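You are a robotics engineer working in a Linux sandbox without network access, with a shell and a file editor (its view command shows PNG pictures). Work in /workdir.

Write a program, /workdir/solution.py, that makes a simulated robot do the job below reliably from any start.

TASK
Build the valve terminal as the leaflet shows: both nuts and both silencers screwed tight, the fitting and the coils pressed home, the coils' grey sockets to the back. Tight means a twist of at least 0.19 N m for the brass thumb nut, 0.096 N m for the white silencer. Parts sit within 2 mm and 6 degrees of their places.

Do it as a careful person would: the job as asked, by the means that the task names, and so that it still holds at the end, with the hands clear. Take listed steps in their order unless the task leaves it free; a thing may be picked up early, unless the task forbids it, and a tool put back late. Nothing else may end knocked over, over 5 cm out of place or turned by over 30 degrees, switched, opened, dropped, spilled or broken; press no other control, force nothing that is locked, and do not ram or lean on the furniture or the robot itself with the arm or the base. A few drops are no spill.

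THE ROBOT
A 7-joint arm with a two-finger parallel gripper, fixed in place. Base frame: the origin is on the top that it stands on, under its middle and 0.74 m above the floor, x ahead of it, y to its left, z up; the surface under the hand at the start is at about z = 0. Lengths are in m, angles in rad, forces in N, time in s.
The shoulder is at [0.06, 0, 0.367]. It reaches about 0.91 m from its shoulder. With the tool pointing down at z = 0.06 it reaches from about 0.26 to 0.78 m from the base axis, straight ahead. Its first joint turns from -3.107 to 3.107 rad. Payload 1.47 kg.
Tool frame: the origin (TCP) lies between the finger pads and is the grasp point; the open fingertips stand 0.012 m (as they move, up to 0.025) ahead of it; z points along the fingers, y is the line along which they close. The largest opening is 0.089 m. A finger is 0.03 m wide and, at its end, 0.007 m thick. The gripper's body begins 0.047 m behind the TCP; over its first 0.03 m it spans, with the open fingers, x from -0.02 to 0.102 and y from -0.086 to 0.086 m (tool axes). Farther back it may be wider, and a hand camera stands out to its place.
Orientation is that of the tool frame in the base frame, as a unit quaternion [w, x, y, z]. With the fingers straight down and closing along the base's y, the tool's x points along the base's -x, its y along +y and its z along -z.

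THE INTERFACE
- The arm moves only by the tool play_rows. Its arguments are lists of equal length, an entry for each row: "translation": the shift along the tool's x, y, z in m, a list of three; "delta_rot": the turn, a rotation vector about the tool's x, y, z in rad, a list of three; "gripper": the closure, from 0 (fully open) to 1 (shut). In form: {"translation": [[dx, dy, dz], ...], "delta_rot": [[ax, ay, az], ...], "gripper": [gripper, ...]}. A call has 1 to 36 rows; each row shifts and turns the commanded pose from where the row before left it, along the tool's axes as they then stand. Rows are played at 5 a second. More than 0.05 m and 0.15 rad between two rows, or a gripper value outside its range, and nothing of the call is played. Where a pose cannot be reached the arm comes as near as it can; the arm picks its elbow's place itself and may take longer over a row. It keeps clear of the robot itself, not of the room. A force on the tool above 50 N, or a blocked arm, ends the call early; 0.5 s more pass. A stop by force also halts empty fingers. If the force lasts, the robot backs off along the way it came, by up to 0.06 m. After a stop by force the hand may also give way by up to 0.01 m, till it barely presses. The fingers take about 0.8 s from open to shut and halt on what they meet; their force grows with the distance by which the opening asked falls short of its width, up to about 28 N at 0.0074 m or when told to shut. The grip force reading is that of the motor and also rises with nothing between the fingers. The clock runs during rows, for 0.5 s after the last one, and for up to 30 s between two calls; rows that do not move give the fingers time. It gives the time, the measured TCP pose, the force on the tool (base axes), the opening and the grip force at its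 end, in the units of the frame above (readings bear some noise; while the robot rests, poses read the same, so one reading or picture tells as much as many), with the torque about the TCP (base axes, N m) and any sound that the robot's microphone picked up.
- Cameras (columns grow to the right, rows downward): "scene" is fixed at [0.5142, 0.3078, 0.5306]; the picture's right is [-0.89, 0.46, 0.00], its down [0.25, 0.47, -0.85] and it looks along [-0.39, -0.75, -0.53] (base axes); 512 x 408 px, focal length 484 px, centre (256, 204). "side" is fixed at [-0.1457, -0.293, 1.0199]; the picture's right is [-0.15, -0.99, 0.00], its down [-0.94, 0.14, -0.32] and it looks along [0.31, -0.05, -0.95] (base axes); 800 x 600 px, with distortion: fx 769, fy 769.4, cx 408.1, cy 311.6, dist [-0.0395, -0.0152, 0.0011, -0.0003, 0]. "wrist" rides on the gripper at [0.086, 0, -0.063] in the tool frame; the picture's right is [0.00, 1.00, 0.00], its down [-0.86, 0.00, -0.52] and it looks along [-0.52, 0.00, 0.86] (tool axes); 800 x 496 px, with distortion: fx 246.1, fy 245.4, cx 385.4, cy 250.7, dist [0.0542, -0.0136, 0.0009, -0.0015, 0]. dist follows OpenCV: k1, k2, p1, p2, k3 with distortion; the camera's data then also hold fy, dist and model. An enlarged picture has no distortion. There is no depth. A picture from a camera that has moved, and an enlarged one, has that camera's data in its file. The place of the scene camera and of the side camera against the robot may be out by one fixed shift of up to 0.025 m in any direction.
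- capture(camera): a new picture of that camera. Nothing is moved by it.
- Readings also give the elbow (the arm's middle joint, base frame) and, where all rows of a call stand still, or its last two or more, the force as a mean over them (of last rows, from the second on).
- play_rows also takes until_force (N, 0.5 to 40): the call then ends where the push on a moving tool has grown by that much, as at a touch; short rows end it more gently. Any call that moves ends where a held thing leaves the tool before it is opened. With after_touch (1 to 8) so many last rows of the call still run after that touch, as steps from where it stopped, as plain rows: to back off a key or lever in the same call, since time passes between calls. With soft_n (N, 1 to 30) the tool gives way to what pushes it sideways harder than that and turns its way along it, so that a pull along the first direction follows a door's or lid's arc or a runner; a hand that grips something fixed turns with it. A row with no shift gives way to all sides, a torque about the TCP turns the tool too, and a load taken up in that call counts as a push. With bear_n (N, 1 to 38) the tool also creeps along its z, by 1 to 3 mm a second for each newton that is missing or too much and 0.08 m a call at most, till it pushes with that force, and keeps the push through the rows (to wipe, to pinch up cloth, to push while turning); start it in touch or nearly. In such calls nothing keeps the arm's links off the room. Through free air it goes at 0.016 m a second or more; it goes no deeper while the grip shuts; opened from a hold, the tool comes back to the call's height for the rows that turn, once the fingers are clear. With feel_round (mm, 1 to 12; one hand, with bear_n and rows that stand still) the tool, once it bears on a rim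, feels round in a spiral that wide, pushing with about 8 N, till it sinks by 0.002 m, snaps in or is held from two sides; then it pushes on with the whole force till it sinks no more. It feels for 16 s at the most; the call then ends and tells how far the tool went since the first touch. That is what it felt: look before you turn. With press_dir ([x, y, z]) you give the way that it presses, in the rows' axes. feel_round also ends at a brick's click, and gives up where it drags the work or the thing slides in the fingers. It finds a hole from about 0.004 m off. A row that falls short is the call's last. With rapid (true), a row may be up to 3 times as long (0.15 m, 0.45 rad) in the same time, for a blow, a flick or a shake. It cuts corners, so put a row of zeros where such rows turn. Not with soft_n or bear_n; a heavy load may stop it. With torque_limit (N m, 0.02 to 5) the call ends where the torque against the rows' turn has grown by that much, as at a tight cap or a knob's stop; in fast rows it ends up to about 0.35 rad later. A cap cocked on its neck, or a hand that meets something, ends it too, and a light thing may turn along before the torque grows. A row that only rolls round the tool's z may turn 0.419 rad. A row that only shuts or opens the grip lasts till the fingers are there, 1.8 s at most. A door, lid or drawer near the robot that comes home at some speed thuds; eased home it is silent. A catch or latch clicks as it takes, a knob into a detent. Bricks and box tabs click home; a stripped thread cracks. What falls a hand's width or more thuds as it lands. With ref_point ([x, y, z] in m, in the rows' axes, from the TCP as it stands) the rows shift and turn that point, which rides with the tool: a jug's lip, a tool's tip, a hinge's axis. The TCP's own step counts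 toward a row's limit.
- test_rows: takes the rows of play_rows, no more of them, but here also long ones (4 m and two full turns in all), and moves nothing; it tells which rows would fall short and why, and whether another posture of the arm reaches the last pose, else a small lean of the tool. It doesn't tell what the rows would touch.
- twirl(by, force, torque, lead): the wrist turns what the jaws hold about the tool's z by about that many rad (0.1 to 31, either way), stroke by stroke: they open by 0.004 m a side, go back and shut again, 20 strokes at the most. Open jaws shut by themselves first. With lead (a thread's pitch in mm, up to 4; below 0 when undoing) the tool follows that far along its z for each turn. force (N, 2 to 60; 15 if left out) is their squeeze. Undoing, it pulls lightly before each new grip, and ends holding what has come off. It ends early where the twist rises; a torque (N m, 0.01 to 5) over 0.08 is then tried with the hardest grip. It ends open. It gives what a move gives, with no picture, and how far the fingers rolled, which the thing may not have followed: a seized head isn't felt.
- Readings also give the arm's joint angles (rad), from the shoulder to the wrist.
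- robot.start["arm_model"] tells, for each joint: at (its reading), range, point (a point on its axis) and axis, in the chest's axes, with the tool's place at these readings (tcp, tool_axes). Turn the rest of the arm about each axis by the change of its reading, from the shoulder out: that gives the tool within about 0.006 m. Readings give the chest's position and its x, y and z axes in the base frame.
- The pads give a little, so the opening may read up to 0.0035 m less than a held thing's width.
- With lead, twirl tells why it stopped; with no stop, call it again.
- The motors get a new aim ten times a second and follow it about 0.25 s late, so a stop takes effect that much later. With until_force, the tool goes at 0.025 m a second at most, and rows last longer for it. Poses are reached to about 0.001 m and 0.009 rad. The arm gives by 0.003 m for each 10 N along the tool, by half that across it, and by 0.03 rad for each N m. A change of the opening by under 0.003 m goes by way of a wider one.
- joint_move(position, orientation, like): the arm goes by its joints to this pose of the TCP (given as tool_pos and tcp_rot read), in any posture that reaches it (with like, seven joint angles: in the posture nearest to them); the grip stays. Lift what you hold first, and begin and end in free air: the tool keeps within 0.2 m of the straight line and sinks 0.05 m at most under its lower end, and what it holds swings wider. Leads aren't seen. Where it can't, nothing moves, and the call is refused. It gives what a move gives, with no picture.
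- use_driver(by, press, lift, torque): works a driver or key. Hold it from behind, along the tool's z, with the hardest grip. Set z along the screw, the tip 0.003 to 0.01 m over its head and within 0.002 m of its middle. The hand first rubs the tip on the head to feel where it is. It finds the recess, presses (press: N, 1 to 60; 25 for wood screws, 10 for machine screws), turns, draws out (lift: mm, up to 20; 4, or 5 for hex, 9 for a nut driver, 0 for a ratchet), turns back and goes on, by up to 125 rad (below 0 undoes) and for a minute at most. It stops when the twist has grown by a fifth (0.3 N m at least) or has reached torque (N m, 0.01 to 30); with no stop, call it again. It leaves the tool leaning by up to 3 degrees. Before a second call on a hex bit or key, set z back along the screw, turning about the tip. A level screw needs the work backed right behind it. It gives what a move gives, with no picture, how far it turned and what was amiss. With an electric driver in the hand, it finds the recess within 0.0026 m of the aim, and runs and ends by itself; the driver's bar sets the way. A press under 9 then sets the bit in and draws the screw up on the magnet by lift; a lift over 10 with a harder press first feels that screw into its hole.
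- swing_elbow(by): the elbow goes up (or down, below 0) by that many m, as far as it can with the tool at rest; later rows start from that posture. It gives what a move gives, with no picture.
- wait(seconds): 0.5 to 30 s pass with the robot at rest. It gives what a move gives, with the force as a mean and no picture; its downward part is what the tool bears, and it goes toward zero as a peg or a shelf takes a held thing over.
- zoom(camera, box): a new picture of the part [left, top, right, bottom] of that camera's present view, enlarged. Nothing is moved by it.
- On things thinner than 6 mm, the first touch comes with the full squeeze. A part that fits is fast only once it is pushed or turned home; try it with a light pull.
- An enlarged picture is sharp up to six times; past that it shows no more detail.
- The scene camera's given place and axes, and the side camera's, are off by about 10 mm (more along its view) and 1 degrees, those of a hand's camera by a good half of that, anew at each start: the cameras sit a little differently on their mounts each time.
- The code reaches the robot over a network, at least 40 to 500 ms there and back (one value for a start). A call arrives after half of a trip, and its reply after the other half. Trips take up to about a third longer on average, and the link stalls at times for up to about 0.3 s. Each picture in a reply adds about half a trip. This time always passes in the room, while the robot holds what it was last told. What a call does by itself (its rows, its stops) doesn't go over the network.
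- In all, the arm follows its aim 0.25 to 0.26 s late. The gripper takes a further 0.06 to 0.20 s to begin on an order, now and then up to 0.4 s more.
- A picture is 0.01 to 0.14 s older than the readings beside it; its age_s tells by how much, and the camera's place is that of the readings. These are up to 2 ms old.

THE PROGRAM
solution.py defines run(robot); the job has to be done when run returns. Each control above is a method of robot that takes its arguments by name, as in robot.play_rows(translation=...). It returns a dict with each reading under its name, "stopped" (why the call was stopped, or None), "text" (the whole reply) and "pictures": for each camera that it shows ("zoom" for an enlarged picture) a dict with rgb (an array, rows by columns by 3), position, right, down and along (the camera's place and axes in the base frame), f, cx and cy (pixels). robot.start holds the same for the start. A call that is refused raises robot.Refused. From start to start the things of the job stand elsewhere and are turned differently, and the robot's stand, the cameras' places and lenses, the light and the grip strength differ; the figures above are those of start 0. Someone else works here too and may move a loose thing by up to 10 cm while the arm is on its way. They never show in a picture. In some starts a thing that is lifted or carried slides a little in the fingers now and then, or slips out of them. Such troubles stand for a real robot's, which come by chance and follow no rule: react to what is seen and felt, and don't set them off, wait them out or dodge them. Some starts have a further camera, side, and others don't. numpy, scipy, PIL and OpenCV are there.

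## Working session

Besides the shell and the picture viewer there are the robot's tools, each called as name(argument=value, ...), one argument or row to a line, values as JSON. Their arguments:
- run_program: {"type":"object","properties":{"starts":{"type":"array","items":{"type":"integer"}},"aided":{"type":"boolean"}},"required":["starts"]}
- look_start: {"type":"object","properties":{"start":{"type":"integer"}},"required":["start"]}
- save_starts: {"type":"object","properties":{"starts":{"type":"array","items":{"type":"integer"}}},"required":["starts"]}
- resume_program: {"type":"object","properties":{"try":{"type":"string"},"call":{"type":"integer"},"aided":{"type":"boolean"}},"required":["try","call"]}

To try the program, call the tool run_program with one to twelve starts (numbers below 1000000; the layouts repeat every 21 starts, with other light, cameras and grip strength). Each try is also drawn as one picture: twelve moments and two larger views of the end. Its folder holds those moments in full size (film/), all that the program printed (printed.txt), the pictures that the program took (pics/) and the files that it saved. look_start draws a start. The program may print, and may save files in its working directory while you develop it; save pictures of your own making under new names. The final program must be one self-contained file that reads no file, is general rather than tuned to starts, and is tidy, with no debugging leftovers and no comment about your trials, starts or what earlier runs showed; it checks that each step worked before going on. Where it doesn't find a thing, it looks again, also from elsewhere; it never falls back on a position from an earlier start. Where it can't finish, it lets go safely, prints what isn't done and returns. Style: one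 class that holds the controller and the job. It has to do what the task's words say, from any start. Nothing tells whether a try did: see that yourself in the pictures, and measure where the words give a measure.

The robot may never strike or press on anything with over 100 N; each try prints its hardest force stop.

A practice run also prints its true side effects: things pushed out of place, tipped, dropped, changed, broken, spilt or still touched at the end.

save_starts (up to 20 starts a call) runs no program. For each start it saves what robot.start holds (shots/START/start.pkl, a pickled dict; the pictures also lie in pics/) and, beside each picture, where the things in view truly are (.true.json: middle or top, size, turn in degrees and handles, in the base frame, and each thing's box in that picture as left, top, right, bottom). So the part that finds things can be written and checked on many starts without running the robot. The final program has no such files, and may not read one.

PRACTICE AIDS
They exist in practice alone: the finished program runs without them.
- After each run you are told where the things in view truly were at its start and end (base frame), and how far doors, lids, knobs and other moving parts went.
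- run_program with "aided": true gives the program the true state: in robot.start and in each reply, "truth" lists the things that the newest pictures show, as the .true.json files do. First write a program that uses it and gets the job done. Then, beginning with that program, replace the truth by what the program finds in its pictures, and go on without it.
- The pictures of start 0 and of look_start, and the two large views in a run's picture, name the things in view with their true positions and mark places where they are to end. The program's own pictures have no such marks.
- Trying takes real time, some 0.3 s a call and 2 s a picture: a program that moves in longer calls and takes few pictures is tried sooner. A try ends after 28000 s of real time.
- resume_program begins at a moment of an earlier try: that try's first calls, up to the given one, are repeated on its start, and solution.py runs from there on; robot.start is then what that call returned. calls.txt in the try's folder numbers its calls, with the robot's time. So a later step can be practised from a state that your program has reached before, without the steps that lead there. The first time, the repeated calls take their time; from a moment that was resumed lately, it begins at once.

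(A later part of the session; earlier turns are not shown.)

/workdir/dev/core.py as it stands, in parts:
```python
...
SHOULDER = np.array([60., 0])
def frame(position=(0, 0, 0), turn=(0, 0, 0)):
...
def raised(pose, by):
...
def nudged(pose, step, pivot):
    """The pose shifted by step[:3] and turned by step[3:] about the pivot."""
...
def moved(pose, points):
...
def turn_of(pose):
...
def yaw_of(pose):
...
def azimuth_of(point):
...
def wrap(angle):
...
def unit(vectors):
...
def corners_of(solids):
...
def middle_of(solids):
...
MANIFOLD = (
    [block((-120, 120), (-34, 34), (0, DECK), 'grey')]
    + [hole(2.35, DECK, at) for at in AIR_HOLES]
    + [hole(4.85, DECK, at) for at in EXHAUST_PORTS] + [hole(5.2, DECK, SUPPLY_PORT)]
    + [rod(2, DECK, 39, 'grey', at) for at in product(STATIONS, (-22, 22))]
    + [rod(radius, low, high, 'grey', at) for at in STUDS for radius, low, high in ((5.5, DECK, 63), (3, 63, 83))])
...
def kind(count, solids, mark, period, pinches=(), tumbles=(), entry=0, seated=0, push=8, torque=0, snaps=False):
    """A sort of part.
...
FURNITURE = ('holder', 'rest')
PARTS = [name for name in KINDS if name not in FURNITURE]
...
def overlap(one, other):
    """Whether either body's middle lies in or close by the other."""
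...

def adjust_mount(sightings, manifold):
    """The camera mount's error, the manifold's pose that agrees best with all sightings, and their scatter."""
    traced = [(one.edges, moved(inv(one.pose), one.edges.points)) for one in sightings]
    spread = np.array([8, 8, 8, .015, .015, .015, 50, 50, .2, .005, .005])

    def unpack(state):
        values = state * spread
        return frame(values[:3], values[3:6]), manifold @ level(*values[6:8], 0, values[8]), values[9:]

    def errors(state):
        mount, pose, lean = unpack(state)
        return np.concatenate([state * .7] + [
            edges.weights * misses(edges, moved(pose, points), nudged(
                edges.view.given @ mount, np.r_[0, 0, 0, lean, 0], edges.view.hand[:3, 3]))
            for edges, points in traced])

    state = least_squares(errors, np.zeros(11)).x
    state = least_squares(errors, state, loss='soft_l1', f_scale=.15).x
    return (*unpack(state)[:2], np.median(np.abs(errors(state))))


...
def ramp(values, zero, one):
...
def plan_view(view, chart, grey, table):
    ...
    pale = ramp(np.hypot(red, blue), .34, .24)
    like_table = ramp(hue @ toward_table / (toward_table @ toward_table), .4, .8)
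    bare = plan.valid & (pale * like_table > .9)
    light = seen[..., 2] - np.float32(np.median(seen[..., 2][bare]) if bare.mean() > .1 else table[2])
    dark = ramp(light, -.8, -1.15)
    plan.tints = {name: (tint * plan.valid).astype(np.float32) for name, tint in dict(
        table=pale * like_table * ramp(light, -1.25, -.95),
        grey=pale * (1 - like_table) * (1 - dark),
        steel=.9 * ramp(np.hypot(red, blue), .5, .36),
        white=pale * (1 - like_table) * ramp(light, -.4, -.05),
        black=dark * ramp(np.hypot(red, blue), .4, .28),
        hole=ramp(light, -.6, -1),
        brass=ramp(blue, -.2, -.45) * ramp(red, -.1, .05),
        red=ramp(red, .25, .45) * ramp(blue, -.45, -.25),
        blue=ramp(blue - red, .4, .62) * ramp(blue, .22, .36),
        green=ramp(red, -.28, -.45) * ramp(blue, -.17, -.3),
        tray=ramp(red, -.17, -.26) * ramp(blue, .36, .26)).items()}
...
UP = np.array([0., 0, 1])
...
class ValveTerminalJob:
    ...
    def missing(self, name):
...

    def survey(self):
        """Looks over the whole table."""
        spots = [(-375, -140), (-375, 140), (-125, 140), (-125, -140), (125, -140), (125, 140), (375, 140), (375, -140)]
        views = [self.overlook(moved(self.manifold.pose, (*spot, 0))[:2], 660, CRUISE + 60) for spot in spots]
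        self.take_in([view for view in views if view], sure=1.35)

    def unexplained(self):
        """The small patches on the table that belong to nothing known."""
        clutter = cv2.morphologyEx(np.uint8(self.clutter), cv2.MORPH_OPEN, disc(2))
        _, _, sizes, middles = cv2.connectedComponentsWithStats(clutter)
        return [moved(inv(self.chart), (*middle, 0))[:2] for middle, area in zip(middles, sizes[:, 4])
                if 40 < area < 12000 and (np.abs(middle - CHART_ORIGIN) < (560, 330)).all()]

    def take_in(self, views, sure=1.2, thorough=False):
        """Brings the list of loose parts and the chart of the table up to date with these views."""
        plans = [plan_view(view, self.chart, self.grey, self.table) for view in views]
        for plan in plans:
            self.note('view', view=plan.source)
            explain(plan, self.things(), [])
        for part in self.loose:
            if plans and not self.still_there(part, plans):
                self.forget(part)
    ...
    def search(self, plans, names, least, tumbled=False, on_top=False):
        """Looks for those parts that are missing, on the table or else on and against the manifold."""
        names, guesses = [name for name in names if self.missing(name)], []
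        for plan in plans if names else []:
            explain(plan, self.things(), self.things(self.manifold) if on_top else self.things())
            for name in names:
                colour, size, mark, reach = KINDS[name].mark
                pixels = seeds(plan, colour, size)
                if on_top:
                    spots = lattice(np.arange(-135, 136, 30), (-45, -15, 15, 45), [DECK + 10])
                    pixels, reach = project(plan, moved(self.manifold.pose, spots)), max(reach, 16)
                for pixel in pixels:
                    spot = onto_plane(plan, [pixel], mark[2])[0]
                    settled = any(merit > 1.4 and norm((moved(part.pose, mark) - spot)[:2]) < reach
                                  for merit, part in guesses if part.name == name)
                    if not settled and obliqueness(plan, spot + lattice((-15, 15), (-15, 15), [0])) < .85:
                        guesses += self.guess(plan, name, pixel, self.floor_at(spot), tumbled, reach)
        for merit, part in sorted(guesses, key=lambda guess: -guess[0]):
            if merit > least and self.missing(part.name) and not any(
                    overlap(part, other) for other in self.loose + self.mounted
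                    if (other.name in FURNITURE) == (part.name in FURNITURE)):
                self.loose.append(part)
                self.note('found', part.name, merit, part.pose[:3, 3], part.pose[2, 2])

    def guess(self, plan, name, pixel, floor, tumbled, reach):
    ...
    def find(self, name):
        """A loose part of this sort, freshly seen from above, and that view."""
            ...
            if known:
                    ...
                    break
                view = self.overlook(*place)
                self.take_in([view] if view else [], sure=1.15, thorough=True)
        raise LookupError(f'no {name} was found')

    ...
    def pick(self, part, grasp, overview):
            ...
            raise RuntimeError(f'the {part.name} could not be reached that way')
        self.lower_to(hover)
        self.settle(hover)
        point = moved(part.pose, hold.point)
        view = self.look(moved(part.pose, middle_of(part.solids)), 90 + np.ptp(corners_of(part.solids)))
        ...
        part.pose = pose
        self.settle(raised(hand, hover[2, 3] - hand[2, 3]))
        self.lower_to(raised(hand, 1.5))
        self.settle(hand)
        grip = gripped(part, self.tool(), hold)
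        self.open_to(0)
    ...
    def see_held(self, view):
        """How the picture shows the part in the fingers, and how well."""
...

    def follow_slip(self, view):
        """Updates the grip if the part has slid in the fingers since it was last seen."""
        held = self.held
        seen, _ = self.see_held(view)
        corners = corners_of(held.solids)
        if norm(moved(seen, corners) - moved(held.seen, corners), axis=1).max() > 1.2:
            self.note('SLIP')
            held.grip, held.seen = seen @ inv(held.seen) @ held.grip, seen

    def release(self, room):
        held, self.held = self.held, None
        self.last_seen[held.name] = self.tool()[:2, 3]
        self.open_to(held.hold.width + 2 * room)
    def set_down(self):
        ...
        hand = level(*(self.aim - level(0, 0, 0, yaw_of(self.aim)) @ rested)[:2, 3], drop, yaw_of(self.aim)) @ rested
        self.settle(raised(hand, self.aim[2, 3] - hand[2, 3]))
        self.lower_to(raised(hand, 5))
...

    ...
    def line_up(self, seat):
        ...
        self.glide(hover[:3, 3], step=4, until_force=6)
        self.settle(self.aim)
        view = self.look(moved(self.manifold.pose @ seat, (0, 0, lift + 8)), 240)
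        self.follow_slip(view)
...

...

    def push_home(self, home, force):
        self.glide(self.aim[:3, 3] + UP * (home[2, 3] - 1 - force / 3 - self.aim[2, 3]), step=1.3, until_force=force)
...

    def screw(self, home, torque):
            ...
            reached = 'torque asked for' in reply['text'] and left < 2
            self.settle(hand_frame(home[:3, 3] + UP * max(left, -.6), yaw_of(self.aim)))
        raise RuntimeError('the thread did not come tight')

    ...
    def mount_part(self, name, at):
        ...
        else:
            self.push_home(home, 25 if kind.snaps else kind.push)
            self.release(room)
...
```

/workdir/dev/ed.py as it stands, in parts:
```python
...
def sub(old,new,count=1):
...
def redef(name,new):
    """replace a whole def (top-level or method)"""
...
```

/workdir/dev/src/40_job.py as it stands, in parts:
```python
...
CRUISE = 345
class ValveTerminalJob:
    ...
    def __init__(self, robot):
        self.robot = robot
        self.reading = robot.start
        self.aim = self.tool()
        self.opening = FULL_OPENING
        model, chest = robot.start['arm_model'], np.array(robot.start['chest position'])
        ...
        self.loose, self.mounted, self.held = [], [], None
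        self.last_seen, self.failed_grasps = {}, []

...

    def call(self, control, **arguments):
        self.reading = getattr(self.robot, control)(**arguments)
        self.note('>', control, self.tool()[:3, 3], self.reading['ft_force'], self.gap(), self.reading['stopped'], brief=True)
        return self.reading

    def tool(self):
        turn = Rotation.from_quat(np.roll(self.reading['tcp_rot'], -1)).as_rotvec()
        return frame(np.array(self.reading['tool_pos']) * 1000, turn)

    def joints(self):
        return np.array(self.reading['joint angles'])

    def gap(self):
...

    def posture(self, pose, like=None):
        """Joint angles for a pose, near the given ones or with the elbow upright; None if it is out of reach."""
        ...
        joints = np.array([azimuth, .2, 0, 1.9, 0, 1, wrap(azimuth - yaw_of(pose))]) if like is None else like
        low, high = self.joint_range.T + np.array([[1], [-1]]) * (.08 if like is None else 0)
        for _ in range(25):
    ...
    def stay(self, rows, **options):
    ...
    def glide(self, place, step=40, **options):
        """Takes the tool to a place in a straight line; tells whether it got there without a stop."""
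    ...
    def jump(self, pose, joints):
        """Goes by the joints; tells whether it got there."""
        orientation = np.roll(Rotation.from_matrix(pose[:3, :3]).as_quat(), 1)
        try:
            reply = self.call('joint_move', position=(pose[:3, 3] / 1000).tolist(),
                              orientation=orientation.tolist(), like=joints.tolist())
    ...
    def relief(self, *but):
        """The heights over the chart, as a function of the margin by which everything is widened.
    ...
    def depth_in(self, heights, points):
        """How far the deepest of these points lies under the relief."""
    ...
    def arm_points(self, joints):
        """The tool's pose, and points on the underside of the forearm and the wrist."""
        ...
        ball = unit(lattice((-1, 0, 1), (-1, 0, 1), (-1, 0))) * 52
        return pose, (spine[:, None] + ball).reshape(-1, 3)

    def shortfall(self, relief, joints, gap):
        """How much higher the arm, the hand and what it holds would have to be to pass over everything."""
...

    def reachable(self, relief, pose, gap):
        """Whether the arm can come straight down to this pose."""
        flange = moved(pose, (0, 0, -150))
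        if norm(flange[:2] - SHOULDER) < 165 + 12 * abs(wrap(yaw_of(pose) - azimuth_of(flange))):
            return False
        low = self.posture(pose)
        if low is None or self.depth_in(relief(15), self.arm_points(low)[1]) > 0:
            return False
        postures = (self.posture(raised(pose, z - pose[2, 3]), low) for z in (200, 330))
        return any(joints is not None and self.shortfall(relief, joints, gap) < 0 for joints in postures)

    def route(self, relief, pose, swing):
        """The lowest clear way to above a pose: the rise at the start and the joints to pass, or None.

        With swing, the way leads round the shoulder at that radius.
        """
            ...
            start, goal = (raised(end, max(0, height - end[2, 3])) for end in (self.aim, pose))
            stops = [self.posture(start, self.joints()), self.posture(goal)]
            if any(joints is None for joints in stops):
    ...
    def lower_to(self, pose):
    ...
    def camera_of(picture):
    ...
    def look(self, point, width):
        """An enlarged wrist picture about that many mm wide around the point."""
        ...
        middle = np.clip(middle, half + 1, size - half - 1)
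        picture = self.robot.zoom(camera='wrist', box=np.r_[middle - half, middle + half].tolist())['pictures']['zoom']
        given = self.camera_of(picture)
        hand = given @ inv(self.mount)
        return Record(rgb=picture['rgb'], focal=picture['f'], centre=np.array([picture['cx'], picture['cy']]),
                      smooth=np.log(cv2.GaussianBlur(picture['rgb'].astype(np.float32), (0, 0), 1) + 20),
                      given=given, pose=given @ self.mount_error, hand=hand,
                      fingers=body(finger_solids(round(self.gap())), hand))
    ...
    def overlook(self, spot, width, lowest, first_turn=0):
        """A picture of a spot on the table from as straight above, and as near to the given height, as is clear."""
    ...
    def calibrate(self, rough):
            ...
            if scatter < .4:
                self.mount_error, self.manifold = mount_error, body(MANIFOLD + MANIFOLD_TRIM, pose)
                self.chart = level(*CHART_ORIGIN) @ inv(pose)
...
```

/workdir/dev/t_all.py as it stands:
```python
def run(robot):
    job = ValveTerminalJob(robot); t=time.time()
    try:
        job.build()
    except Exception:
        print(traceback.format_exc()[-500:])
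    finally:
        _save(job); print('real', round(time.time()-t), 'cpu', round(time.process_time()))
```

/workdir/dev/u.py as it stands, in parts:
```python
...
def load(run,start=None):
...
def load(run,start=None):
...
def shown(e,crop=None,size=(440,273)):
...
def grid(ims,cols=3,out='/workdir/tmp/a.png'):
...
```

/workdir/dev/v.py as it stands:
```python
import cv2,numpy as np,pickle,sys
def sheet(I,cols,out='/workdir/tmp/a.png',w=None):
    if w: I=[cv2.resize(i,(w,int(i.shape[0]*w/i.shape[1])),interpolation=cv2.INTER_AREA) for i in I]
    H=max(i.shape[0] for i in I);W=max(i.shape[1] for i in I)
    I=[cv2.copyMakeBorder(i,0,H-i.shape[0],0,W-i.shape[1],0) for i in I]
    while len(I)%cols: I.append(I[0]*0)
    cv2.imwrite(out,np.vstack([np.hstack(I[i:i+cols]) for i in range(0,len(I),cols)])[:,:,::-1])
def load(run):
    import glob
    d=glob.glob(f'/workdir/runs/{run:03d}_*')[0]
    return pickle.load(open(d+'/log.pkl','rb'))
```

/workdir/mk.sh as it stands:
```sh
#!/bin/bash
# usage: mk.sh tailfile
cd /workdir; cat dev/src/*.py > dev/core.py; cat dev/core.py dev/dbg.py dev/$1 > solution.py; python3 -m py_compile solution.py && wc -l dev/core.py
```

View /workdir/tmp/a.png

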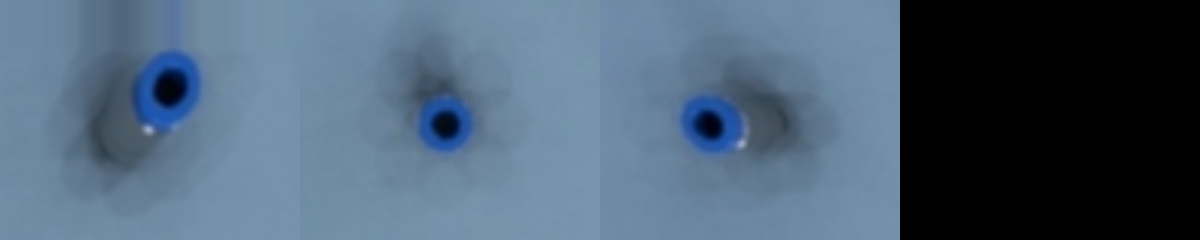

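```bash
cd /workdir
python3 - <<'E'
exec(open('/workdir/dev/ed.py').read())
sub("steel=.9 * ramp(np.hypot(red, blue), .5, .36),","steel=ramp(np.hypot(red, blue), .5, .36) * (.9 - .55 * like_table * ramp(light, -.3, -.12)),")
sub("""        self.reading = robot.start
""","""        self.reading = robot.start
        self.bias = np.zeros(6)
""")
redef('call','''
    def call(self, control, **arguments):
        self.reading = {**self.reading, 'stopped': None, **getattr(self.robot, control)(**arguments)}
        self.note('>', control, self.tool()[:3, 3], self.reading['ft_force'], self.gap(), self.reading['stopped'], [l for l in self.reading['text'].split('\\n') if 'heard' in l], brief='heard' not in self.reading['text'])
        return self.reading
''')
redef('tool','''
    def tool(self):
        """The tool's pose as read, corrected by how the camera last saw itself."""
        turn = Rotation.from_quat(np.roll(self.reading['tcp_rot'], -1)).as_rotvec()
        position = np.array(self.reading['tool_pos']) * 1000
        return nudged(frame(position, turn), self.bias, position)
''')
sub('''        orientation = np.roll(Rotation.from_matrix(pose[:3, :3]).as_quat(), 1)
        try:
            reply = self.call('joint_move', position=(pose[:3, 3] / 1000).tolist(),''','''        asked = nudged(pose, -self.bias, pose[:3, 3])
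        orientation = np.roll(Rotation.from_matrix(asked[:3, :3]).as_quat(), 1)
        try:
            reply = self.call('joint_move', position=(asked[:3, 3] / 1000).tolist(),''')
redef('settle','''
    def settle(self, pose, within=.3):
        """Goes to a pose close by, and aims past it for as long as the joints stick short of it."""
        aim = pose
        for _ in range(5):
            if not self.jump(aim, self.joints()):
                raise RuntimeError('a pose was out of reach')
            miss = np.r_[(pose - self.tool())[:3, 3], turn_of(pose @ inv(self.tool()))]
            self.note('miss', miss[:3], miss[3:] * 1e3, brief=True)
            if norm(miss * (1, 1, .3, 20, 20, 50)) < within:
                break
            aim = nudged(aim, .8 * miss * (np.abs(miss) > (.1, .1, .2, .002, .002, .002)), aim[:3, 3])
''')
sub('''        picture = self.robot.zoom(camera='wrist', box=np.r_[middle - half, middle + half].tolist())['pictures']['zoom']
        given = self.camera_of(picture)
        hand = given @ inv(self.mount)
''','''        picture = self.call('zoom', camera='wrist', box=np.r_[middle - half, middle + half].tolist())['pictures']['zoom']
        given, read = self.camera_of(picture), self.tool()
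        hand = given @ inv(self.mount)
        if self.manifold:
            self.bias += np.r_[(hand - read)[:3, 3], turn_of(hand @ inv(read))]
            self.aim = hand @ inv(read) @ self.aim
''')
sub("pose=given @ self.mount_error, hand=hand,","pose=given @ self.mount_error, hand=hand, read=read,")
sub('''                self.mount_error, self.manifold = mount_error, body''','''                self.mount = given_mount([one.edges.view for one in sightings])
                self.note('given', self.mount[:3, 3], turn_of(self.mount) * 1e3)
                self.mount_error, self.manifold = mount_error, body''')
sub('''def adjust_mount(''','''def given_mount(views):
    """Where the pictures' own data place the camera on the tool, leaving out a common offset of the readings."""
    turns = np.array([view.read[:3, :3] for view in views])
    shifts = np.array([(view.given - view.read)[:3, 3] for view in views])
    terms = np.concatenate([np.c_[turn, np.eye(3)[:, :2]] for turn in turns])
    return frame(np.linalg.lstsq(terms, shifts.ravel(), rcond=None)[0][:3],
                 np.mean([turn_of(inv(view.read) @ view.given) for view in views], 0))


def adjust_mount(''')
redef('reachable','''
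    def reachable(self, relief, pose, gap):
        """Whether the arm can come straight down to this pose."""
        flange = moved(pose, (0, 0, -150))
        if norm(flange[:2] - SHOULDER) < 165 + 12 * abs(wrap(yaw_of(pose) - azimuth_of(flange))):
            return False
        joints = self.posture(pose)
        if joints is None or self.depth_in(relief(15), self.arm_points(joints)[1]) > 0:
            return False
        for height in (90, 145, 200, 330):
            joints = self.posture(raised(pose, max(0, height - pose[2, 3])), joints)
            if joints is None or (height >= 200 and self.shortfall(relief, joints, gap) < 0):
                return joints is not None
        return False
''')
sub("def posture(self, pose, like=None):","def posture(self, pose, like=None, margin=.08):")
sub("np.array([[1], [-1]]) * (.08 if like is None else 0)","[[margin], [-margin]]")
sub("[self.posture(start, self.joints()), self.posture(goal)]","[self.posture(start, self.joints(), -.05), self.posture(goal, margin=.04)]")
sub('''        return pose, (spine[:, None] + ball).reshape(-1, 3)''','''        points = (spine[:, None] + ball).reshape(-1, 3)
        return pose, points[norm(points[:, :2] - SHOULDER, axis=1) > 95]''')
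redef('follow_slip','''
    def follow_slip(self, view):
        """Updates the grip if the part has slid in the fingers since it was last seen."""
        held = self.held
        seen, _ = self.see_held(view)
        before, now = (moved(view.hand @ grip, corners_of(held.solids)) for grip in (held.seen, seen))
        sight = unit(now - view.pose[:3, 3])
        self.note('shift', norm(np.cross(now - before, sight), axis=1).max())
        if norm(np.cross(now - before, sight), axis=1).max() > .7:
            self.note('SLIP')
            held.grip, held.seen = seen @ inv(held.seen) @ held.grip, seen
''')
redef('push_home','''
    def push_home(self, home, kind):
        self.glide(self.aim[:3, 3] + UP * (home[2, 3] - 2 - self.aim[2, 3]), step=1.5, until_force=7)
        if kind.snaps:
            self.stay(10, bear_n=20)
            self.aim = self.tool()
        self.note('pushed', self.tool()[2, 3] - home[2, 3], self.reading['ft_force'])
''')
sub("self.push_home(home, 25 if kind.snaps else kind.push)","self.push_home(home, kind)")
sub('''        self.lower_to(hover)
        self.settle(hover)
''','''        self.lower_to(hover)
''')
sub("self.settle(raised(hand, hover[2, 3] - hand[2, 3]))","self.settle(raised(hand, hover[2, 3] - hand[2, 3]), .15 * grasp.room)")
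sub("        self.settle(hand)\n","        self.settle(hand, .45 if kind.torque and grasp.direct else .9)\n")
sub("""        self.settle(self.aim)
        view = self.look(moved(self.manifold.pose @ seat, (0, 0, lift""","""        view = self.look(moved(self.manifold.pose @ seat, (0, 0, lift""")
sub("self.settle(raised(hand, self.aim[2, 3] - hand[2, 3]))","self.settle(raised(hand, self.aim[2, 3] - hand[2, 3]), 2)")
sub("yaw_of(self.aim)))\n        raise","yaw_of(self.aim)), .6)\n        raise")
# hunches
sub("self.last_seen, self.failed_grasps = {}, []","self.last_seen, self.hunches, self.failed_grasps = {}, [], []")
sub('''            if merit > least and self.missing(part.name) and not any(
                    overlap(part, other) for other in self.loose + self.mounted
                    if (other.name in FURNITURE) == (part.name in FURNITURE)):
                self.loose.append(part)
                self.note('found', part.name, merit, part.pose[:3, 3], part.pose[2, 2])
''','''            if self.missing(part.name) and self.has_room(part):
                if merit > least:
                    self.loose.append(part)
                    self.note('found', part.name, merit, part.pose[:3, 3], part.pose[2, 2])
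                elif merit > .9 and part.name in PARTS:
                    self.hunches.append((merit, part))

    def has_room(self, part):
        """Whether a part could lie there without being inside something else."""
        middle = moved(inv(self.manifold.pose) @ part.pose, middle_of(part.solids))
        return not (any((solid.normals @ middle < solid.levels + 4).all() for solid in self.manifold.solids
                        if solid.colour == 'blue' or solid is MANIFOLD[0])
                    or any(overlap(part, other) for other in self.loose + self.mounted
                           if (other.name in FURNITURE) == (part.name in FURNITURE)))
''')
sub("solid.levels + 4).all() for solid in self.manifold.solids\n                        if solid.colour == 'blue' or solid is MANIFOLD[0])","solid.levels + (6 if solid.colour == 'blue' else 0)).all()\n                        for solid in self.manifold.solids)")
redef('survey','''
    def survey(self):
        """Looks over the whole table, and then closer wherever a missing part might be."""
        spots = [(-375, -140), (-375, 140), (-125, 140), (-125, -140), (125, -140), (125, 140), (375, 140), (375, -140)]
        views = [self.overlook(moved(self.manifold.pose, (*spot, 0))[:2], 660, CRUISE + 60) for spot in spots]
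        self.hunches, visited = [], []
        self.take_in([view for view in views if view], sure=1.4)
        while len(visited) < 12 and any(map(self.missing, PARTS)):
            spots = [part.pose[:2, 3] for _, part in sorted(self.hunches, key=lambda hunch: -hunch[0])
                     if self.missing(part.name) and self.has_room(part)] + self.unexplained()
            spots = [spot for spot in spots if all(norm(spot - other) > 50 for other in visited)]
            if not spots:
                break
            visited.append(spots[0])
            self.look_over(spots[0], 300, 220)

    def look_over(self, spot, width, height, turn=0, thorough=False):
        view = self.overlook(spot, width, height, turn)
        if view:
            self.take_in([view], thorough=thorough)
''')
sub('''                view = self.overlook(*place)
                self.take_in([view] if view else [], sure=1.15, thorough=True)
''','''                self.look_over(*place, thorough=True)
''')
E
./mk.sh t_all.py; python3 tmp/p.py 16 12 11 5 | grep -v "'direct', 'pitch', 0.0, 'side', 0.0, 'room', 7.0.*route (0" | sed "s/'//g"
```

```text
1472 dev/core.py
16 plate 149 [18.8, staged, pitch, -25.0, side, 11.0, room, 7.0, width, 23.0] 0.6s spot [ 50. 125.  30.] route (0, 29, 1) 0.1s
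16 plate 142 [18.7, staged, pitch, -25.0, side, 11.0, room, 7.0, width, 23.0] 0.5s spot [ 50. 125.  30.] route (0, 82, 1) 0.1s
16 plate 154 [18.8, staged, pitch, -25.0, side, 11.0, room, 7.0, width, 23.0] 0.3s spot [ 50. 125.  30.] route (0, 145, 2) 0.1s
16 bar 368 None 0.6s 
12 plate 195 [11.7, staged, pitch, -16.0, side, 0.0, room, 7.0, width, 58.0] 0.3s spot [ -20. -201.   25.] route (0, 89, 1) 0.1s
12 plate 158 [12.6, staged, pitch, -25.0, side, 0.0, room, 7.0, width, 58.0] 0.2s spot [ -17. -201.   26.] route (0, 90, 1) 0.1s
12 nut 728 [10.7, staged, pitch, 8.0, side, 0.0, room, 7.0, width, 24.7] 0.7s spot [ 23. 123.  35.] route (0, 18, 1) 0.1s
12 nut 754 [10.7, staged, pitch, 8.0, side, 0.0, room, 7.0, width, 24.7] 1.2s spot [  97. -175.   35.] route (0, 47, 1) 0.2s
12 coil 519 None 0.2s 
12 coil 519 None 0.2s 
12 coil 519 None 0.2s 
11 silencer 600 None 0.3s 
11 blue valve 165 [14.8, staged, pitch, -25.0, side, -6.0, room, 7.0, width, 58.0] 0.2s spot [  85. -261.   29.] route (0, 119, 1) 0.1s
11 red valve 199 [14.1, staged, pitch, -33.0, side, 0.0, room, 7.0, width, 23.0] 0.2s spot [  94. -253.   37.] route (0, 48, 1) 0.1s
11 yellow valve 138 [12.3, staged, pitch, -25.0, side, 0.0, room, 7.0, width, 58.0] 0.2s spot [-45. 134.  32.] route (0, 77, 1) 0.1s
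5 fitting 121 [12.2, staged, pitch, -25.0, side, 0.0, room, 7.0, width, 15.0] 0.5s spot [-109. -124.   36.] route (0, 102, 1) 0.1s
5 plate 591 None 0.6s 
5 plate 591 None 0.6s 
5 plate 591 None 0.6s 
5 bar 480 [2.4, direct, pitch, 0.0, side, 0.0, room, 4.5, width, 16.0] 0.2s seat room 4.5 route (0, 107, 1) 0.1s
5 nut 186 [11.4, staged, pitch, -16.0, side, 0.0, room, 7.0, width, 24.7] 0.4s spot [ 71. 129.  34.] route (0, 83, 2) 0.1s
```

run_program(
  starts=[7,2,1],
)

```text
start 7: the program ran to its end; ended at 147 s after 58 calls; force stops 0; side effects: none; picture: runs/018_start7/film.png
truly, at the start (base frame, m): green seal plate middle [0.296, 0.178, 0.018], turned -45.0 degrees; blue valve middle [0.388, -0.13, 0.029], turned 43.0 degrees; green seal plate middle [0.334, 0.14, 0.018], turned -45.0 degrees; red valve middle [0.34, 0.282, 0.029], turned 149.0 degrees; green seal plate middle [0.372, 0.102, 0.018], turned -45.0 degrees; yellow valve middle [0.249, 0.016, 0.029], turned -134.0 degrees; clamp bar middle [0.582, -0.041, 0.006], turned -41.0 degrees; black solenoid coil middle [0.698, -0.456, 0.013], turned -121.0 degrees; black solenoid coil middle [0.635, -0.162, 0.013], turned 68.0 degrees; black solenoid coil middle [0.776, -0.366, 0.013], turned -83.0 degrees; brass thumb nut middle [0.487, -0.067, 0.011], turned -124.0 degrees; brass thumb nut middle [0.409, -0.277, 0.011], turned 62.0 degrees; white silencer middle [0.725, -0.134, 0.022], turned -155.0 degrees; white silencer middle [0.342, -0.189, 0.022], turned -105.0 degrees; blue supply fitting middle [0.769, -0.266, 0.014], turned -67.0 degrees; seal rest middle [0.334, 0.14, 0.008], turned -45.0 degrees
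truly, at the end (base frame, m): green seal plate middle [0.296, 0.178, 0.018], turned -45.0 degrees; blue valve middle [0.388, -0.13, 0.029], turned 43.0 degrees; green seal plate middle [0.334, 0.14, 0.018], turned -45.0 degrees; red valve middle [0.34, 0.282, 0.029], turned 149.0 degrees; green seal plate middle [0.372, 0.102, 0.018], turned -45.0 degrees; yellow valve middle [0.249, 0.016, 0.029], turned -134.0 degrees; clamp bar middle [0.582, -0.041, 0.006], turned -41.0 degrees; black solenoid coil middle [0.698, -0.456, 0.013], turned -121.0 degrees; black solenoid coil middle [0.635, -0.162, 0.013], turned 68.0 degrees; black solenoid coil middle [0.776, -0.366, 0.013], turned -83.0 degrees; brass thumb nut middle [0.487, -0.067, 0.011], turned -124.0 degrees; brass thumb nut middle [0.409, -0.277, 0.011], turned 62.0 degrees; white silencer middle [0.725, -0.134, 0.022], turned -155.0 degrees; white silencer middle [0.342, -0.189, 0.022], turned -105.0 degrees; blue supply fitting middle [0.491, -0.278, 0.014], turned -85.0 degrees; fitting holder middle [0.614, -0.302, 0.007], turned -45.0 degrees
Trying again: the fitting could not be viewed.
Trying again: the fitting could not be viewed.
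Trying again: the fitting could not be viewed.
Traceback (most recent call last):
  File "solution.py", line 1494, in run
    job.build()
    ~~~~~~~~~^^
  File "solution.py", line 1471, in build
    raise LookupError(f'the {name} could not be mounted')
LookupError: the fitting could not be mounted

real 212 cpu 96

start 2: the program ran to its end; ended at 527 s after 242 calls; force stops 2, the hardest at 50 N; side effects: none; picture: runs/018_start2/film.png
truly, at the start (base frame, m): green seal plate middle [0.204, 0.15, 0.018], turned -41.0 degrees; blue valve middle [0.28, -0.033, 0.029], turned -109.0 degrees; green seal plate middle [0.244, 0.114, 0.018], turned -41.0 degrees; red valve middle [0.407, 0.225, 0.029], turned 136.0 degrees; green seal plate middle [0.285, 0.078, 0.018], turned -41.0 degrees; yellow valve middle [0.279, -0.133, 0.029], turned -20.0 degrees; clamp bar middle [0.572, -0.01, 0.006], turned 134.0 degrees; black solenoid coil middle [0.717, -0.256, 0.013], turned 106.0 degrees; black solenoid coil middle [0.462, 0.035, 0.013], turned -70.0 degrees; black solenoid coil middle [0.42, -0.272, 0.013], turned -39.0 degrees; brass thumb nut middle [0.357, -0.112, 0.011], turned 8.0 degrees; brass thumb nut middle [0.676, -0.158, 0.011], turned -169.0 degrees; white silencer middle [0.797, -0.252, 0.022], turned -84.0 degrees; white silencer middle [0.6, -0.142, 0.022], turned -115.0 degrees; blue supply fitting middle [0.492, -0.278, 0.014], turned 25.0 degrees; fitting holder middle [0.614, -0.302, 0.007], turned -45.0 degrees
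truly, at the end (base frame, m): green seal plate middle [0.282, -0.287, 0.002], turned -58.0 degrees; blue valve middle [0.28, -0.033, 0.029], turned -109.0 degrees; green seal plate middle [0.296, 0.271, 0.002], turned 49.0 degrees; red valve middle [0.407, 0.225, 0.029], turned 136.0 degrees; green seal plate middle [0.427, -0.074, 0.032], turned -45.0 degrees; yellow valve middle [0.279, -0.133, 0.029], turned -20.0 degrees; clamp bar middle [0.572, -0.01, 0.006], turned 134.0 degrees; black solenoid coil middle [0.717, -0.256, 0.013], turned 106.0 degrees; black solenoid coil middle [0.462, 0.035, 0.013], turned -70.0 degrees; black solenoid coil middle [0.42, -0.272, 0.013], turned -39.0 degrees; brass thumb nut middle [0.357, -0.112, 0.011], turned 8.0 degrees; brass thumb nut middle [0.676, -0.158, 0.011], turned -169.0 degrees; white silencer middle [0.532, -0.17, 0.045], turned -83.0 degrees; white silencer middle [0.385, -0.023, 0.045], turned -110.0 degrees; fitting holder middle [0.614, -0.302, 0.007], turned -45.0 degrees; seal rest middle [0.244, 0.114, 0.008], turned -41.0 degrees
Trying again: the fingers did not shut properly on the plate.
Trying again: the fingers did not shut properly on the plate.
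Trying again: the fingers did not shut properly on the plate.
Traceback (most recent call last):
  File "solution.py", line 1494, in run
    job.build()
    ~~~~~~~~~^^
  File "solution.py", line 1471, in build
    raise LookupError(f'the {name} could not be mounted')
LookupError: the plate could not be mounted

real 476 cpu 93

start 1: the program ran to its end; ended at 1263 s after 550 calls; force stops 0; side effects: none; picture: runs/018_start1/film.png
truly, at the start (base frame, m): green seal plate middle [0.252, 0.132, 0.018], turned -42.0 degrees; blue valve middle [0.351, 0.205, 0.029], turned -54.0 degrees; green seal plate middle [0.292, 0.096, 0.018], turned -42.0 degrees; red valve middle [0.249, -0.115, 0.029], turned -158.0 degrees; green seal plate middle [0.332, 0.06, 0.018], turned -42.0 degrees; yellow valve middle [0.443, -0.283, 0.029], turned 97.0 degrees; clamp bar middle [0.509, 0.01, 0.006], turned 166.0 degrees; black solenoid coil middle [0.691, -0.144, 0.013], turned -33.0 degrees; black solenoid coil middle [0.789, -0.318, 0.013], turned -31.0 degrees; black solenoid coil middle [0.7, -0.227, 0.013], turned 176.0 degrees; brass thumb nut middle [0.78, -0.207, 0.011], turned 23.0 degrees; brass thumb nut middle [0.469, -0.442, 0.011], turned -5.0 degrees; white silencer middle [0.611, -0.128, 0.022], turned 144.0 degrees; white silencer middle [0.51, -0.249, 0.022], turned 103.0 degrees; blue supply fitting middle [0.835, -0.276, 0.014], turned 49.0 degrees; seal rest middle [0.292, 0.096, 0.008], turned -42.0 degrees
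truly, at the end (base frame, m): green seal plate middle [0.481, -0.128, 0.032], turned -45.0 degrees; blue valve middle [0.428, -0.073, 0.062], turned -44.0 degrees; green seal plate middle [0.455, -0.1, 0.032], turned -45.0 degrees; red valve middle [0.454, -0.101, 0.062], turned -44.0 degrees; green seal plate middle [0.428, -0.074, 0.032], turned -45.0 degrees; yellow valve middle [0.482, -0.127, 0.062], turned -45.0 degrees; clamp bar middle [0.446, -0.11, 0.069], turned 135.0 degrees; black solenoid coil middle [0.442, -0.058, 0.076], turned -44.0 degrees; black solenoid coil middle [0.497, -0.113, 0.076], turned -45.0 degrees; black solenoid coil middle [0.469, -0.086, 0.076], turned -45.0 degrees; brass thumb nut middle [0.398, -0.063, 0.086], turned 6.0 degrees; brass thumb nut middle [0.492, -0.156, 0.086], turned 22.0 degrees; white silencer middle [0.532, -0.17, 0.045], turned 144.0 degrees; white silencer middle [0.385, -0.023, 0.045], turned 151.0 degrees; blue supply fitting middle [0.421, -0.038, 0.035], turned 94.0 degrees; leaflet middle [0.682, 0.092, 0.133], turned -44.0 degrees
Trying again: the nut is not where it was.
Trying again: there is no room to put the coil on.
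real 1049 cpu 132
```

```bash
cd /workdir; grep -v "found\|cal \|inspect\|shift" runs/018_start1/trace.txt | cut -c1-170 | sed "s/'fingers rolled/r/; s/the twist at the wrist rose to the//; s/pitch 0.0 side 0 room//"| tail -n +2 | head -150
```

```text
[32] given [ 86.21  -0.   -62.9 ] [-425.99 -425.06 1529.26]
[116] plan fitting 12.912 staged pitch 33.0 side 0 room 7 width 15
[125] near fitting [-0.37 -0.03 -0.12] 0.533
[130] held fitting [-0.1  -0.08  1.29] [-0.02  0.38 -0.01] 0.735
[135] held fitting [-0.77 -0.12  0.68] [-0.03 -0.43 -0.02] 0.706
[143] set down fitting [ 385.21 -208.03   -0.57] 1.0 0
[147] plan fitting 0.018 direct  7 width 15
[152] near fitting [-0.49  0.    0.52] 0.451
[157] held fitting [-1.11  0.06  1.08] [ 0.05  2.18 -0.  ] 0.713
[164] held fitting [-1.56 -0.04  0.92] [ 0.04 -1.5  -0.  ] 0.797
[164] SLIP
[164] seat [ 0.13 -0.51 -0.08] [-0.13 -0.1   0.11] 0.835
[167] depth 2.776 [-0.13 -0.43]
[171] > play_rows [422.57 -37.91  55.16] [-7.1, 1.2, 18.3] 14.9 None ['heard: snap']
[171] pushed -5.376 [-7.1, 1.2, 18.3]
[174] VERIFY fitting [ 0.02 -0.03 -0.04] [-0.19 -0.33 -0.  ] 0.721
[178] still silencer 0.588
[178] plan silencer 0.007 direct  7 width 19.7
[182] near silencer [-0.04 -0.03 -0.3 ] 0.638
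[188] held silencer [-1.5  -0.02  0.76] [ 0.12 -0.56  0.01] 0.658
[195] held silencer [-0.03  0.04 -0.09] [ 0.03 -0.32  0.01] 0.741
[195] seat [ 0.14 -0.56  0.06] [ 0.12 -0.24  0.02] 0.761
[202] depth 4.219 [-0.27  0.14]
[269] twirl 0.14 -0.619 [-0.37  0.24] [r: 18.431', 'strokes: 8', 'stopped:  torque asked for']
[281] twirl 0.157 -0.719 [-0.07  0.34] [r: 0.035', 'strokes: 2', 'stopped:  torque asked for']
[282] VERIFY silencer [0.08 0.13 0.06] [-0.07 -0.35 -0.  ] 0.704
[287] plan silencer 0.013 direct  7 width 19.7
[292] near silencer [-0.03  0.    0.34] 0.675
[300] held silencer [-1.81 -0.12  1.23] [-0.16 -0.79  0.01] 0.717
[304] held silencer [-0.12 -0.05  0.04] [-0.17  0.09  0.01] 0.723
[304] seat [-0.54 -0.79 -0.29] [-0.23  0.05  0.43] 0.628
[309] depth 3.058 [ 0.5  -0.31]
[376] twirl 0.14 1.342 [ 0.7  -0.71] [r: 18.361', 'strokes: 8', 'stopped:  torque asked for']
[388] twirl 0.157 1.542 [ 0.7  -0.31] [r: 0.035', 'strokes: 2', 'stopped:  torque asked for']
[389] VERIFY silencer [ 0.19 -0.06  0.35] [ 0.18 -0.19  0.  ] 0.577
[397] plan plate 0.379 direct  7 width 58
[407] near plate [-0.1  -0.03 -0.02] 0.833
[411] held plate [-0.34  0.1   0.5 ] [ 0.23  0.51 -0.23] 0.908
[417] held plate [-0.16  0.02  0.13] [ 0.14  0.89 -0.09] 0.829
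[417] seat [-0.15 -0.3   0.13] [ 0.14 -0.2   0.15] 0.599
[422] depth 6.911 [ 0.74 -0.2 ]
[424] pushed 1.389 [-0.8, -0.2, -0.2]
[427] VERIFY plate [-0.05 -0.2  -0.78] [-0.08  0.28 -0.1 ] 0.845
[432] plan plate 0.448 direct  7 width 58
[439] near plate [-0.    0.06  0.15] 0.861
[443] held plate [-0.47  0.12  0.2 ] [ 0.15  0.4  -0.17] 0.871
[451] held plate [0.1  0.01 0.08] [ 0.08  0.96 -0.02] 0.789
[451] seat [-0.19 -0.45  0.04] [ 0.11 -0.17 -0.88] 0.664
[458] depth 5.491 [ 0.73 -0.29]
[460] pushed 1.309 [0.2, -0.2, 0.1]
[462] VERIFY plate [ 0.04 -0.36 -0.44] [-0.11  0.41 -0.02] 0.801
[467] plan plate 0.533 direct  7 width 58
[476] near plate [-0.11 -0.03  0.1 ] 0.825
[480] held plate [-0.46  0.14  0.62] [-0.19  0.87  0.11] 0.9
[487] held plate [ 0.28 -0.01 -0.05] [ 0.03  0.39 -0.01] 0.709
[487] seat [-0.01 -0.15  0.34] [ 0.11 -0.21 -0.07] 0.589
[494] depth 4.665 [-0.29  0.08]
[495] pushed 1.035 [-0.4, 1.2, -0.1]
[498] VERIFY plate [0.11 0.33 0.08] [0.23 0.54 0.2 ] 0.642
[503] plan blue valve 0.621 direct  7 width 58
[510] near blue valve [-0.36 -0.3   2.38] 0.572
[517] held blue valve [-0.41  0.39  0.9 ] [-0.02 -1.75  0.07] 0.624
[523] held blue valve [-0.14  0.02  0.16] [-0.07  0.31  0.02] 0.557
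[523] seat [ 0.34 -0.51  0.24] [ 0.04 -0.16 -0.02] 0.512
[528] depth 3.608 [0.66 0.32]
[529] pushed 2.392 [-0.3, -0.1, 0.5]
[532] VERIFY blue valve [-0.04 -0.19  1.09] [-0.1   0.13  0.09] 0.633
[539] plan red valve 11.069 staged pitch -8.0 side 0 room 7 width 58
[545] near red valve [0.04 0.06 1.79] 0.505
[552] held red valve [-1.2  -0.01  1.61] [ 0.15  0.29 -0.19] 0.59
[554] held red valve [-0.19  0.    0.23] [ 0.05  0.81 -0.01] 0.647
[558] set down red valve [ 354.45 -200.37    2.64] 1.0 0
[564] plan red valve 0.009 direct  7 width 58
[570] near red valve [-0.04  0.03  0.95] 0.551
[576] held red valve [-1.22  0.03  0.94] [ 0.19  1.64 -0.09] 0.534
[584] held red valve [-0.41  0.1   0.22] [ 0.06 -0.61  0.02] 0.604
[584] seat [ 0.12 -0.06  0.14] [-0.08  0.04 -0.04] 0.573
[591] depth 4.886 [0.07 0.3 ]
[592] pushed 1.214 [-4.5, -0.1, 7.7]
[594] VERIFY red valve [0.36 0.06 1.09] [-0.11 -0.63  0.03] 0.604
[600] plan yellow valve 0.327 direct  7 width 58
[605] near yellow valve [0.04 0.07 0.71] 0.619
[611] held yellow valve [-0.75 -0.12 -0.02] [-0.01 -1.3   0.06] 0.619
[621] held yellow valve [-0.01 -0.07  0.12] [0.11 0.83 0.07] 0.654
[621] seat [-0.2   0.19  0.22] [-0.03  0.05  0.37] 0.449
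[625] depth 4.836 [-0.28 -0.22]
[626] pushed 1.064 [-1.1, 0.6, 5.2]
[629] VERIFY yellow valve [-0.02  0.12  0.17] [ 0.38 -0.16  0.3 ] 0.532
[636] plan bar 0.802 direct  7 width 16
[641] near bar [-0.03  0.12 -0.16] 0.906
[645] held bar [ 0.67  0.21 -0.27] [ 0.04  0.22 -0.04] 0.824
[651] held bar [-0.42 -0.14  1.8 ] [-0.03  0.78  0.32] 0.752
[651] SLIP
[651] seat [-0.04 -0.53  0.46] [-0.   -0.02  0.35] 0.283
[655] depth 6.068 [-0.01  0.29]
[658] pushed -0.868 [0.5, -0.5, 1.0]
[660] VERIFY bar [ 0.1  -0.07  3.19] [ 0.26 -0.44  0.2 ] 0.72
[665] plan nut 10.706 staged pitch 8.0 side 0 room 7 width 24.7
[670] near nut [-0.27  0.12  0.39] 0.562
[675] held nut [-0.1   0.06 -0.38] [-0.03  0.67 -0.  ] 0.874
[679] held nut [-0.21  0.02  0.08] [-0.02 -0.1  -0.01] 0.836
[686] set down nut [560.09 -29.91  -1.36] 1.0 0
[690] plan nut 0.024 direct  7 width 24.7
[694] near nut [-0.34 -0.05  0.81] 0.552
[701] held nut [-0.46  0.02  0.67] [-0.07  0.12  0.  ] 0.842
[706] held nut [-0.79 -0.03  0.69] [-0.06  0.27 -0.  ] 0.843
[706] seat [ 0.48 -0.28  0.23] [0.02 0.02 0.86] 0.695
[710] depth 1.64 [-0.39  0.18]
[715] FELT 1.84 [-0.89  0.28]
[776] twirl 0.225 2.76 [-0.69  0.38] [r: 18.326', 'strokes: 7']
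[837] twirl 0.225 -0.54 [-0.49  0.38] [r: 15.882', 'strokes: 6']
[863] twirl 0.203 -1.14 [-0.69  0.18] [r: 3.002', 'strokes: 3']
[887] twirl 0.203 -1.64 [-0.39  0.48] [r: 1.065', 'strokes: 2', 'stopped:  torque asked for']
[903] twirl 0.252 -0.44 [-0.29  0.28] [r: 1.204', 'strokes: 2']
[904] VERIFY nut [-0.02 -0.07 -0.98] [-0.16  0.23 -0.  ] 0.852
[908] plan nut 0.015 direct  7 width 24.7
[912] near nut [-0.59 -0.32  0.59] 0.281
[912] TROUBLE the nut is not where it was
[915] plan nut 0.194 direct  7 width 24.7
[919] near nut [-0.6   0.65  0.79] 0.365
[924] held nut [-0.54 -0.03  1.08] [-0.03  0.6   0.02] 0.857
[930] held nut [-0.53 -0.    0.34] [-0.03 -0.08  0.01] 0.832
[930] seat [-0.04 -0.16  0.84] [ 0.   -0.14 -1.74] 0.582
[937] depth 2.23 [-0.17  0.47]
[999] twirl 0.225 3.37 [0.53 0.07] [r: 19.024', 'strokes: 7']
[1060] twirl 0.225 1.57 [ 0.03 -0.13] [r: 15.708', 'strokes: 6']
[1092] twirl 0.225 1.07 [ 0.53 -0.13] [r: 3.211', 'strokes: 4', 'stopped:  torque asked for']
[1110] twirl 0.252 1.47 [ 0.33 -0.53] [r: 1.204', 'strokes: 2']
[1111] VERIFY nut [-0.16  0.18 -0.43] [-0.48 -0.12 -0.  ] 0.819
[1115] plan coil 0.488 direct  7 width 22.6
[1120] near coil [ 0.38 -0.39  0.44] 0.575
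[1125] held coil [-0.89  0.07  2.35] [-0.02  1.87  0.12] 0.695
[1130] held coil [-0.78  0.03  0.77] [-0.03 -1.98  0.05] 0.748
[1130] SLIP
[1130] seat [ 0.22 -0.8  -0.  ] [-0.24  0.1  -2.99] 0.428
[1137] depth 5.387 [-0.45  0.24]
[1141] > play_rows [438.85 -63.57 103.68] [-2.0, -0.8, 1.1] 23.0 stopped in row 17: the force on the tool changed by as much as was asked; the commanded pose now lies on 
[1144] pushed 0.613 [-9.4, -0.7, 19.8]
[1147] VERIFY coil [ 0.04 -0.04 -0.75] [-0.05  0.38 -0.46] 0.596
[1149] plan coil 0.517 direct  7 width 22.6
[1155] near coil [-0.44  0.12  0.39] 0.57
[1159] held coil [-1.13  0.1   1.29] [ 0.06 -0.02 -0.05] 0.657
[1166] held coil [-0.72 -0.04  0.69] [0.01 1.06 0.  ] 0.788
[1166] seat [ 0.15 -0.24  0.22] [-0.09 -0.09  0.92] 0.421
[1173] depth 4.503 [0.17 0.04]
[1176] > play_rows [466.41 -89.97 103.46] [-1.0, -0.1, 4.7] 22.6 None ['heard: snap']
[1179] pushed 0.497 [-5.2, 2.0, 17.0]
[1182] VERIFY coil [ 0.    0.01 -0.26] [ 0.39  0.36 -0.65] 0.537
[1184] plan coil 12.934 staged pitch 25.0 side 0 room 7 width 33.6
[1189] near coil [-0.58  0.14 -0.31] 0.611
```

```bash
cd /workdir; tail -12 runs/018_start7/trace.txt | cut -c1-200; echo; sed -n '/VERIFY plate/,$p' runs/018_start2/trace.txt | cut -c1-170 | head -40;  grep -B3 -A1 "50 N" runs/018_start2/full.txt | cut -c1-150
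```

```text
[146] no route [ 501.11 -342.49  116.96]
[146] TROUBLE the fitting could not be viewed
[146] no route [ 434.29 -239.51  116.96]
[146] no route [ 436.23 -315.42  116.96]
[146] no route [ 504.34 -210.19  116.96]
[146] no route [ 501.11 -342.49  116.96]
[146] TROUBLE the fitting could not be viewed
[146] no route [ 434.29 -239.51  116.96]
[146] no route [ 436.23 -315.42  116.96]
[146] no route [ 504.34 -210.19  116.96]
[146] no route [ 501.11 -342.49  116.96]
[146] TROUBLE the fitting could not be viewed

[421] VERIFY plate [0.13 0.19 0.07] [ 0.19  0.52 -0.36] 0.754
[428] inspect plate [245.21 113.17  16.08] 0.972
[428] plan plate 11.207 staged pitch -8.0 side 0 room 7 width 58
[436] near plate [-0.13 -0.1   0.33] 0.898
[440] held plate [-0.66 -0.26  0.31] [ 0.26  0.11 -0.2 ] 0.916
[443] held plate [-0.19 -0.03  0.22] [ 0.05  0.58 -0.05] 0.888
[443] shift 0.212
[449] set down plate [296.58 269.98   3.11] 1.0 3.3
[456] inspect plate [204.83 148.89  16.04] 0.972
[456] plan plate 12.79 staged pitch -25.0 side 0 room 7 width 58
[463] near plate [-0.16 -0.15  0.26] 0.85
[468] held plate [-1.35 -0.22  0.82] [ 0.29  0.21 -0.28] 0.968
[473] held plate [-0.44 -0.    0.25] [ 0.01 -0.39 -0.03] 0.935
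[473] shift 0.227
[481] set down plate [ 297.06 -295.61    8.36] 1.0 7.74
[486] inspect plate [ 296.92 -295.25    0.26] 0.919
[486] plan plate 0.702 direct pitch 0.0 side 0 room 7 width 58
[490] near plate [-0.05  0.    0.26] 0.927
[496] TROUBLE the fingers did not shut properly on the plate
[498] inspect plate [ 294.12 -302.03    0.5 ] 0.894
[498] plan plate 2.712 direct pitch 0.0 side 0 room 7 width 23
[504] near plate [ 0.03 -0.05 -0.28] 0.882
[511] TROUBLE the fingers did not shut properly on the plate
[514] still plate 0.395
[514] found plate 1.675 [ 288.27 -294.83    0.02] 1.0
[516] inspect plate [ 287.79 -294.63    0.19] 0.955
[516] plan plate 2.729 direct pitch 0.0 side 0 room 7 width 23
[521] near plate [ 0.04 -0.09 -0.15] 0.935
[527] TROUBLE the fingers did not shut properly on the plate
[492] > play_rows [ 296.75 -296.3    24.04] [-0.1, -0.5, -0.4] 72.0 None []
[493] > joint_move [ 297.15 -295.1    22.74] [-0.8, 0.0, -0.3] 72.0 None []
[493] miss [-0.28 -0.15 -0.21] [-4.64  0.6  -0.07]
[494] > play_rows [ 298.75 -297.3    27.74] [0.5, 0.4, 3.2] 36.6 stopped in row 1: the force on the tool passed its limit at 50 N (the readings are fr
[496] > play_rows [ 298.65 -297.2    27.24] [-0.1, -0.1, 0.4] 72.3 None []
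--
[523] > play_rows [ 287.41 -294.6    26.93] [0.1, 0.6, 0.2] 36.8 None []
[524] > joint_move [ 287.21 -294.7    26.23] [0.3, 0.2, -0.4] 36.8 None []
[524] miss [ 0.62 -0.02 -0.26] [ 1.37  3.05 -0.05]
[526] > play_rows [ 287.91 -295.9    28.23] [-0.3, -0.2, 0.1] 0.1 stopped in row 2: the force on the tool passed its limit at 50 N (the readings are f
[527] > play_rows [ 287.91 -296.     28.33] [-0.6, -0.9, -0.4] 36.5 None []
```

```bash
cd /workdir; tail -22 runs/018_start1/trace.txt | cut -c1-150 | grep -v "shift\|held"; grep -B3 "no route" runs/018_start7/full.txt | head -5 | cut -c1-150; cat > tmp/a.py <<'E'
exec(open('/workdir/dev/u.py').read())
d=load(18,1); L=d['log']
def pick(tag,name,k=0): return [e for e in L if e['tag'][0]==tag and e.get('name')==name][k]
grid([shown(pick('near','blue valve'),620),shown(pick('held','blue valve'),400),shown(pick('VERIFY','blue valve'),400),
shown(pick('near','nut',2),330),shown(pick('VERIFY','bar'),700),shown(pick('held','bar',1),700),
shown(pick('near','coil'),400),shown(pick('held','coil'),250),shown(pick('VERIFY','coil'),250)])
E
python3 tmp/a.py
```

```text
[1204] set down coil [ 454.2  -279.23   -0.14] 1.0 0
[1208] inspect coil [ 454.82 -279.27   -0.03] 0.658
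[1208] plan coil 0.625 direct pitch 0.0 side 0 room 7 width 22.6
[1213] near coil [-0.19  0.28  0.55] 0.648
[1218] TROUBLE there is no room to put the coil on
[1226] set down coil [ 455.94 -279.56    0.19] 1.0 0
[1230] inspect coil [ 455.81 -279.47   -0.01] 0.628
[1230] plan coil 0.006 direct pitch 0.0 side 0 room 7 width 22.6
[1234] near coil [-0.07  0.05  0.45] 0.605
[1245] seat [ 0.52  0.52 -1.2 ] [ 0.12 -0.04 -0.77] 0.51
[1252] depth 5.452 [-0.1  -0.19]
[1256] > play_rows [ 493.6  -117.02  102.77] [-2.9, -1.0, 0.5] 22.8 stopped in row 17: the force on the tool changed by as much as was asked; the comm
[1258] pushed 1.248 [-10.3, 1.1, 19.4]
[1261] VERIFY coil [0.12 0.12 0.56] [ 0.31 -0.16  0.38] 0.567
[145] > play_rows [ 485.74 -272.96   37.62] [-0.1, -0.4, 0.1] 14.5 stopped in row 7: the force on the tool changed by as much as was asked; the comman
[145] set down fitting [ 490.78 -276.01    0.47] 1.0 0
[146] > play_rows [ 485.74 -272.96   37.52] [-0.3, 0.2, 0.2] 28.4 None []
[146] no route [ 434.29 -239.51  116.96]
[146] no route [ 436.23 -315.42  116.96]
```

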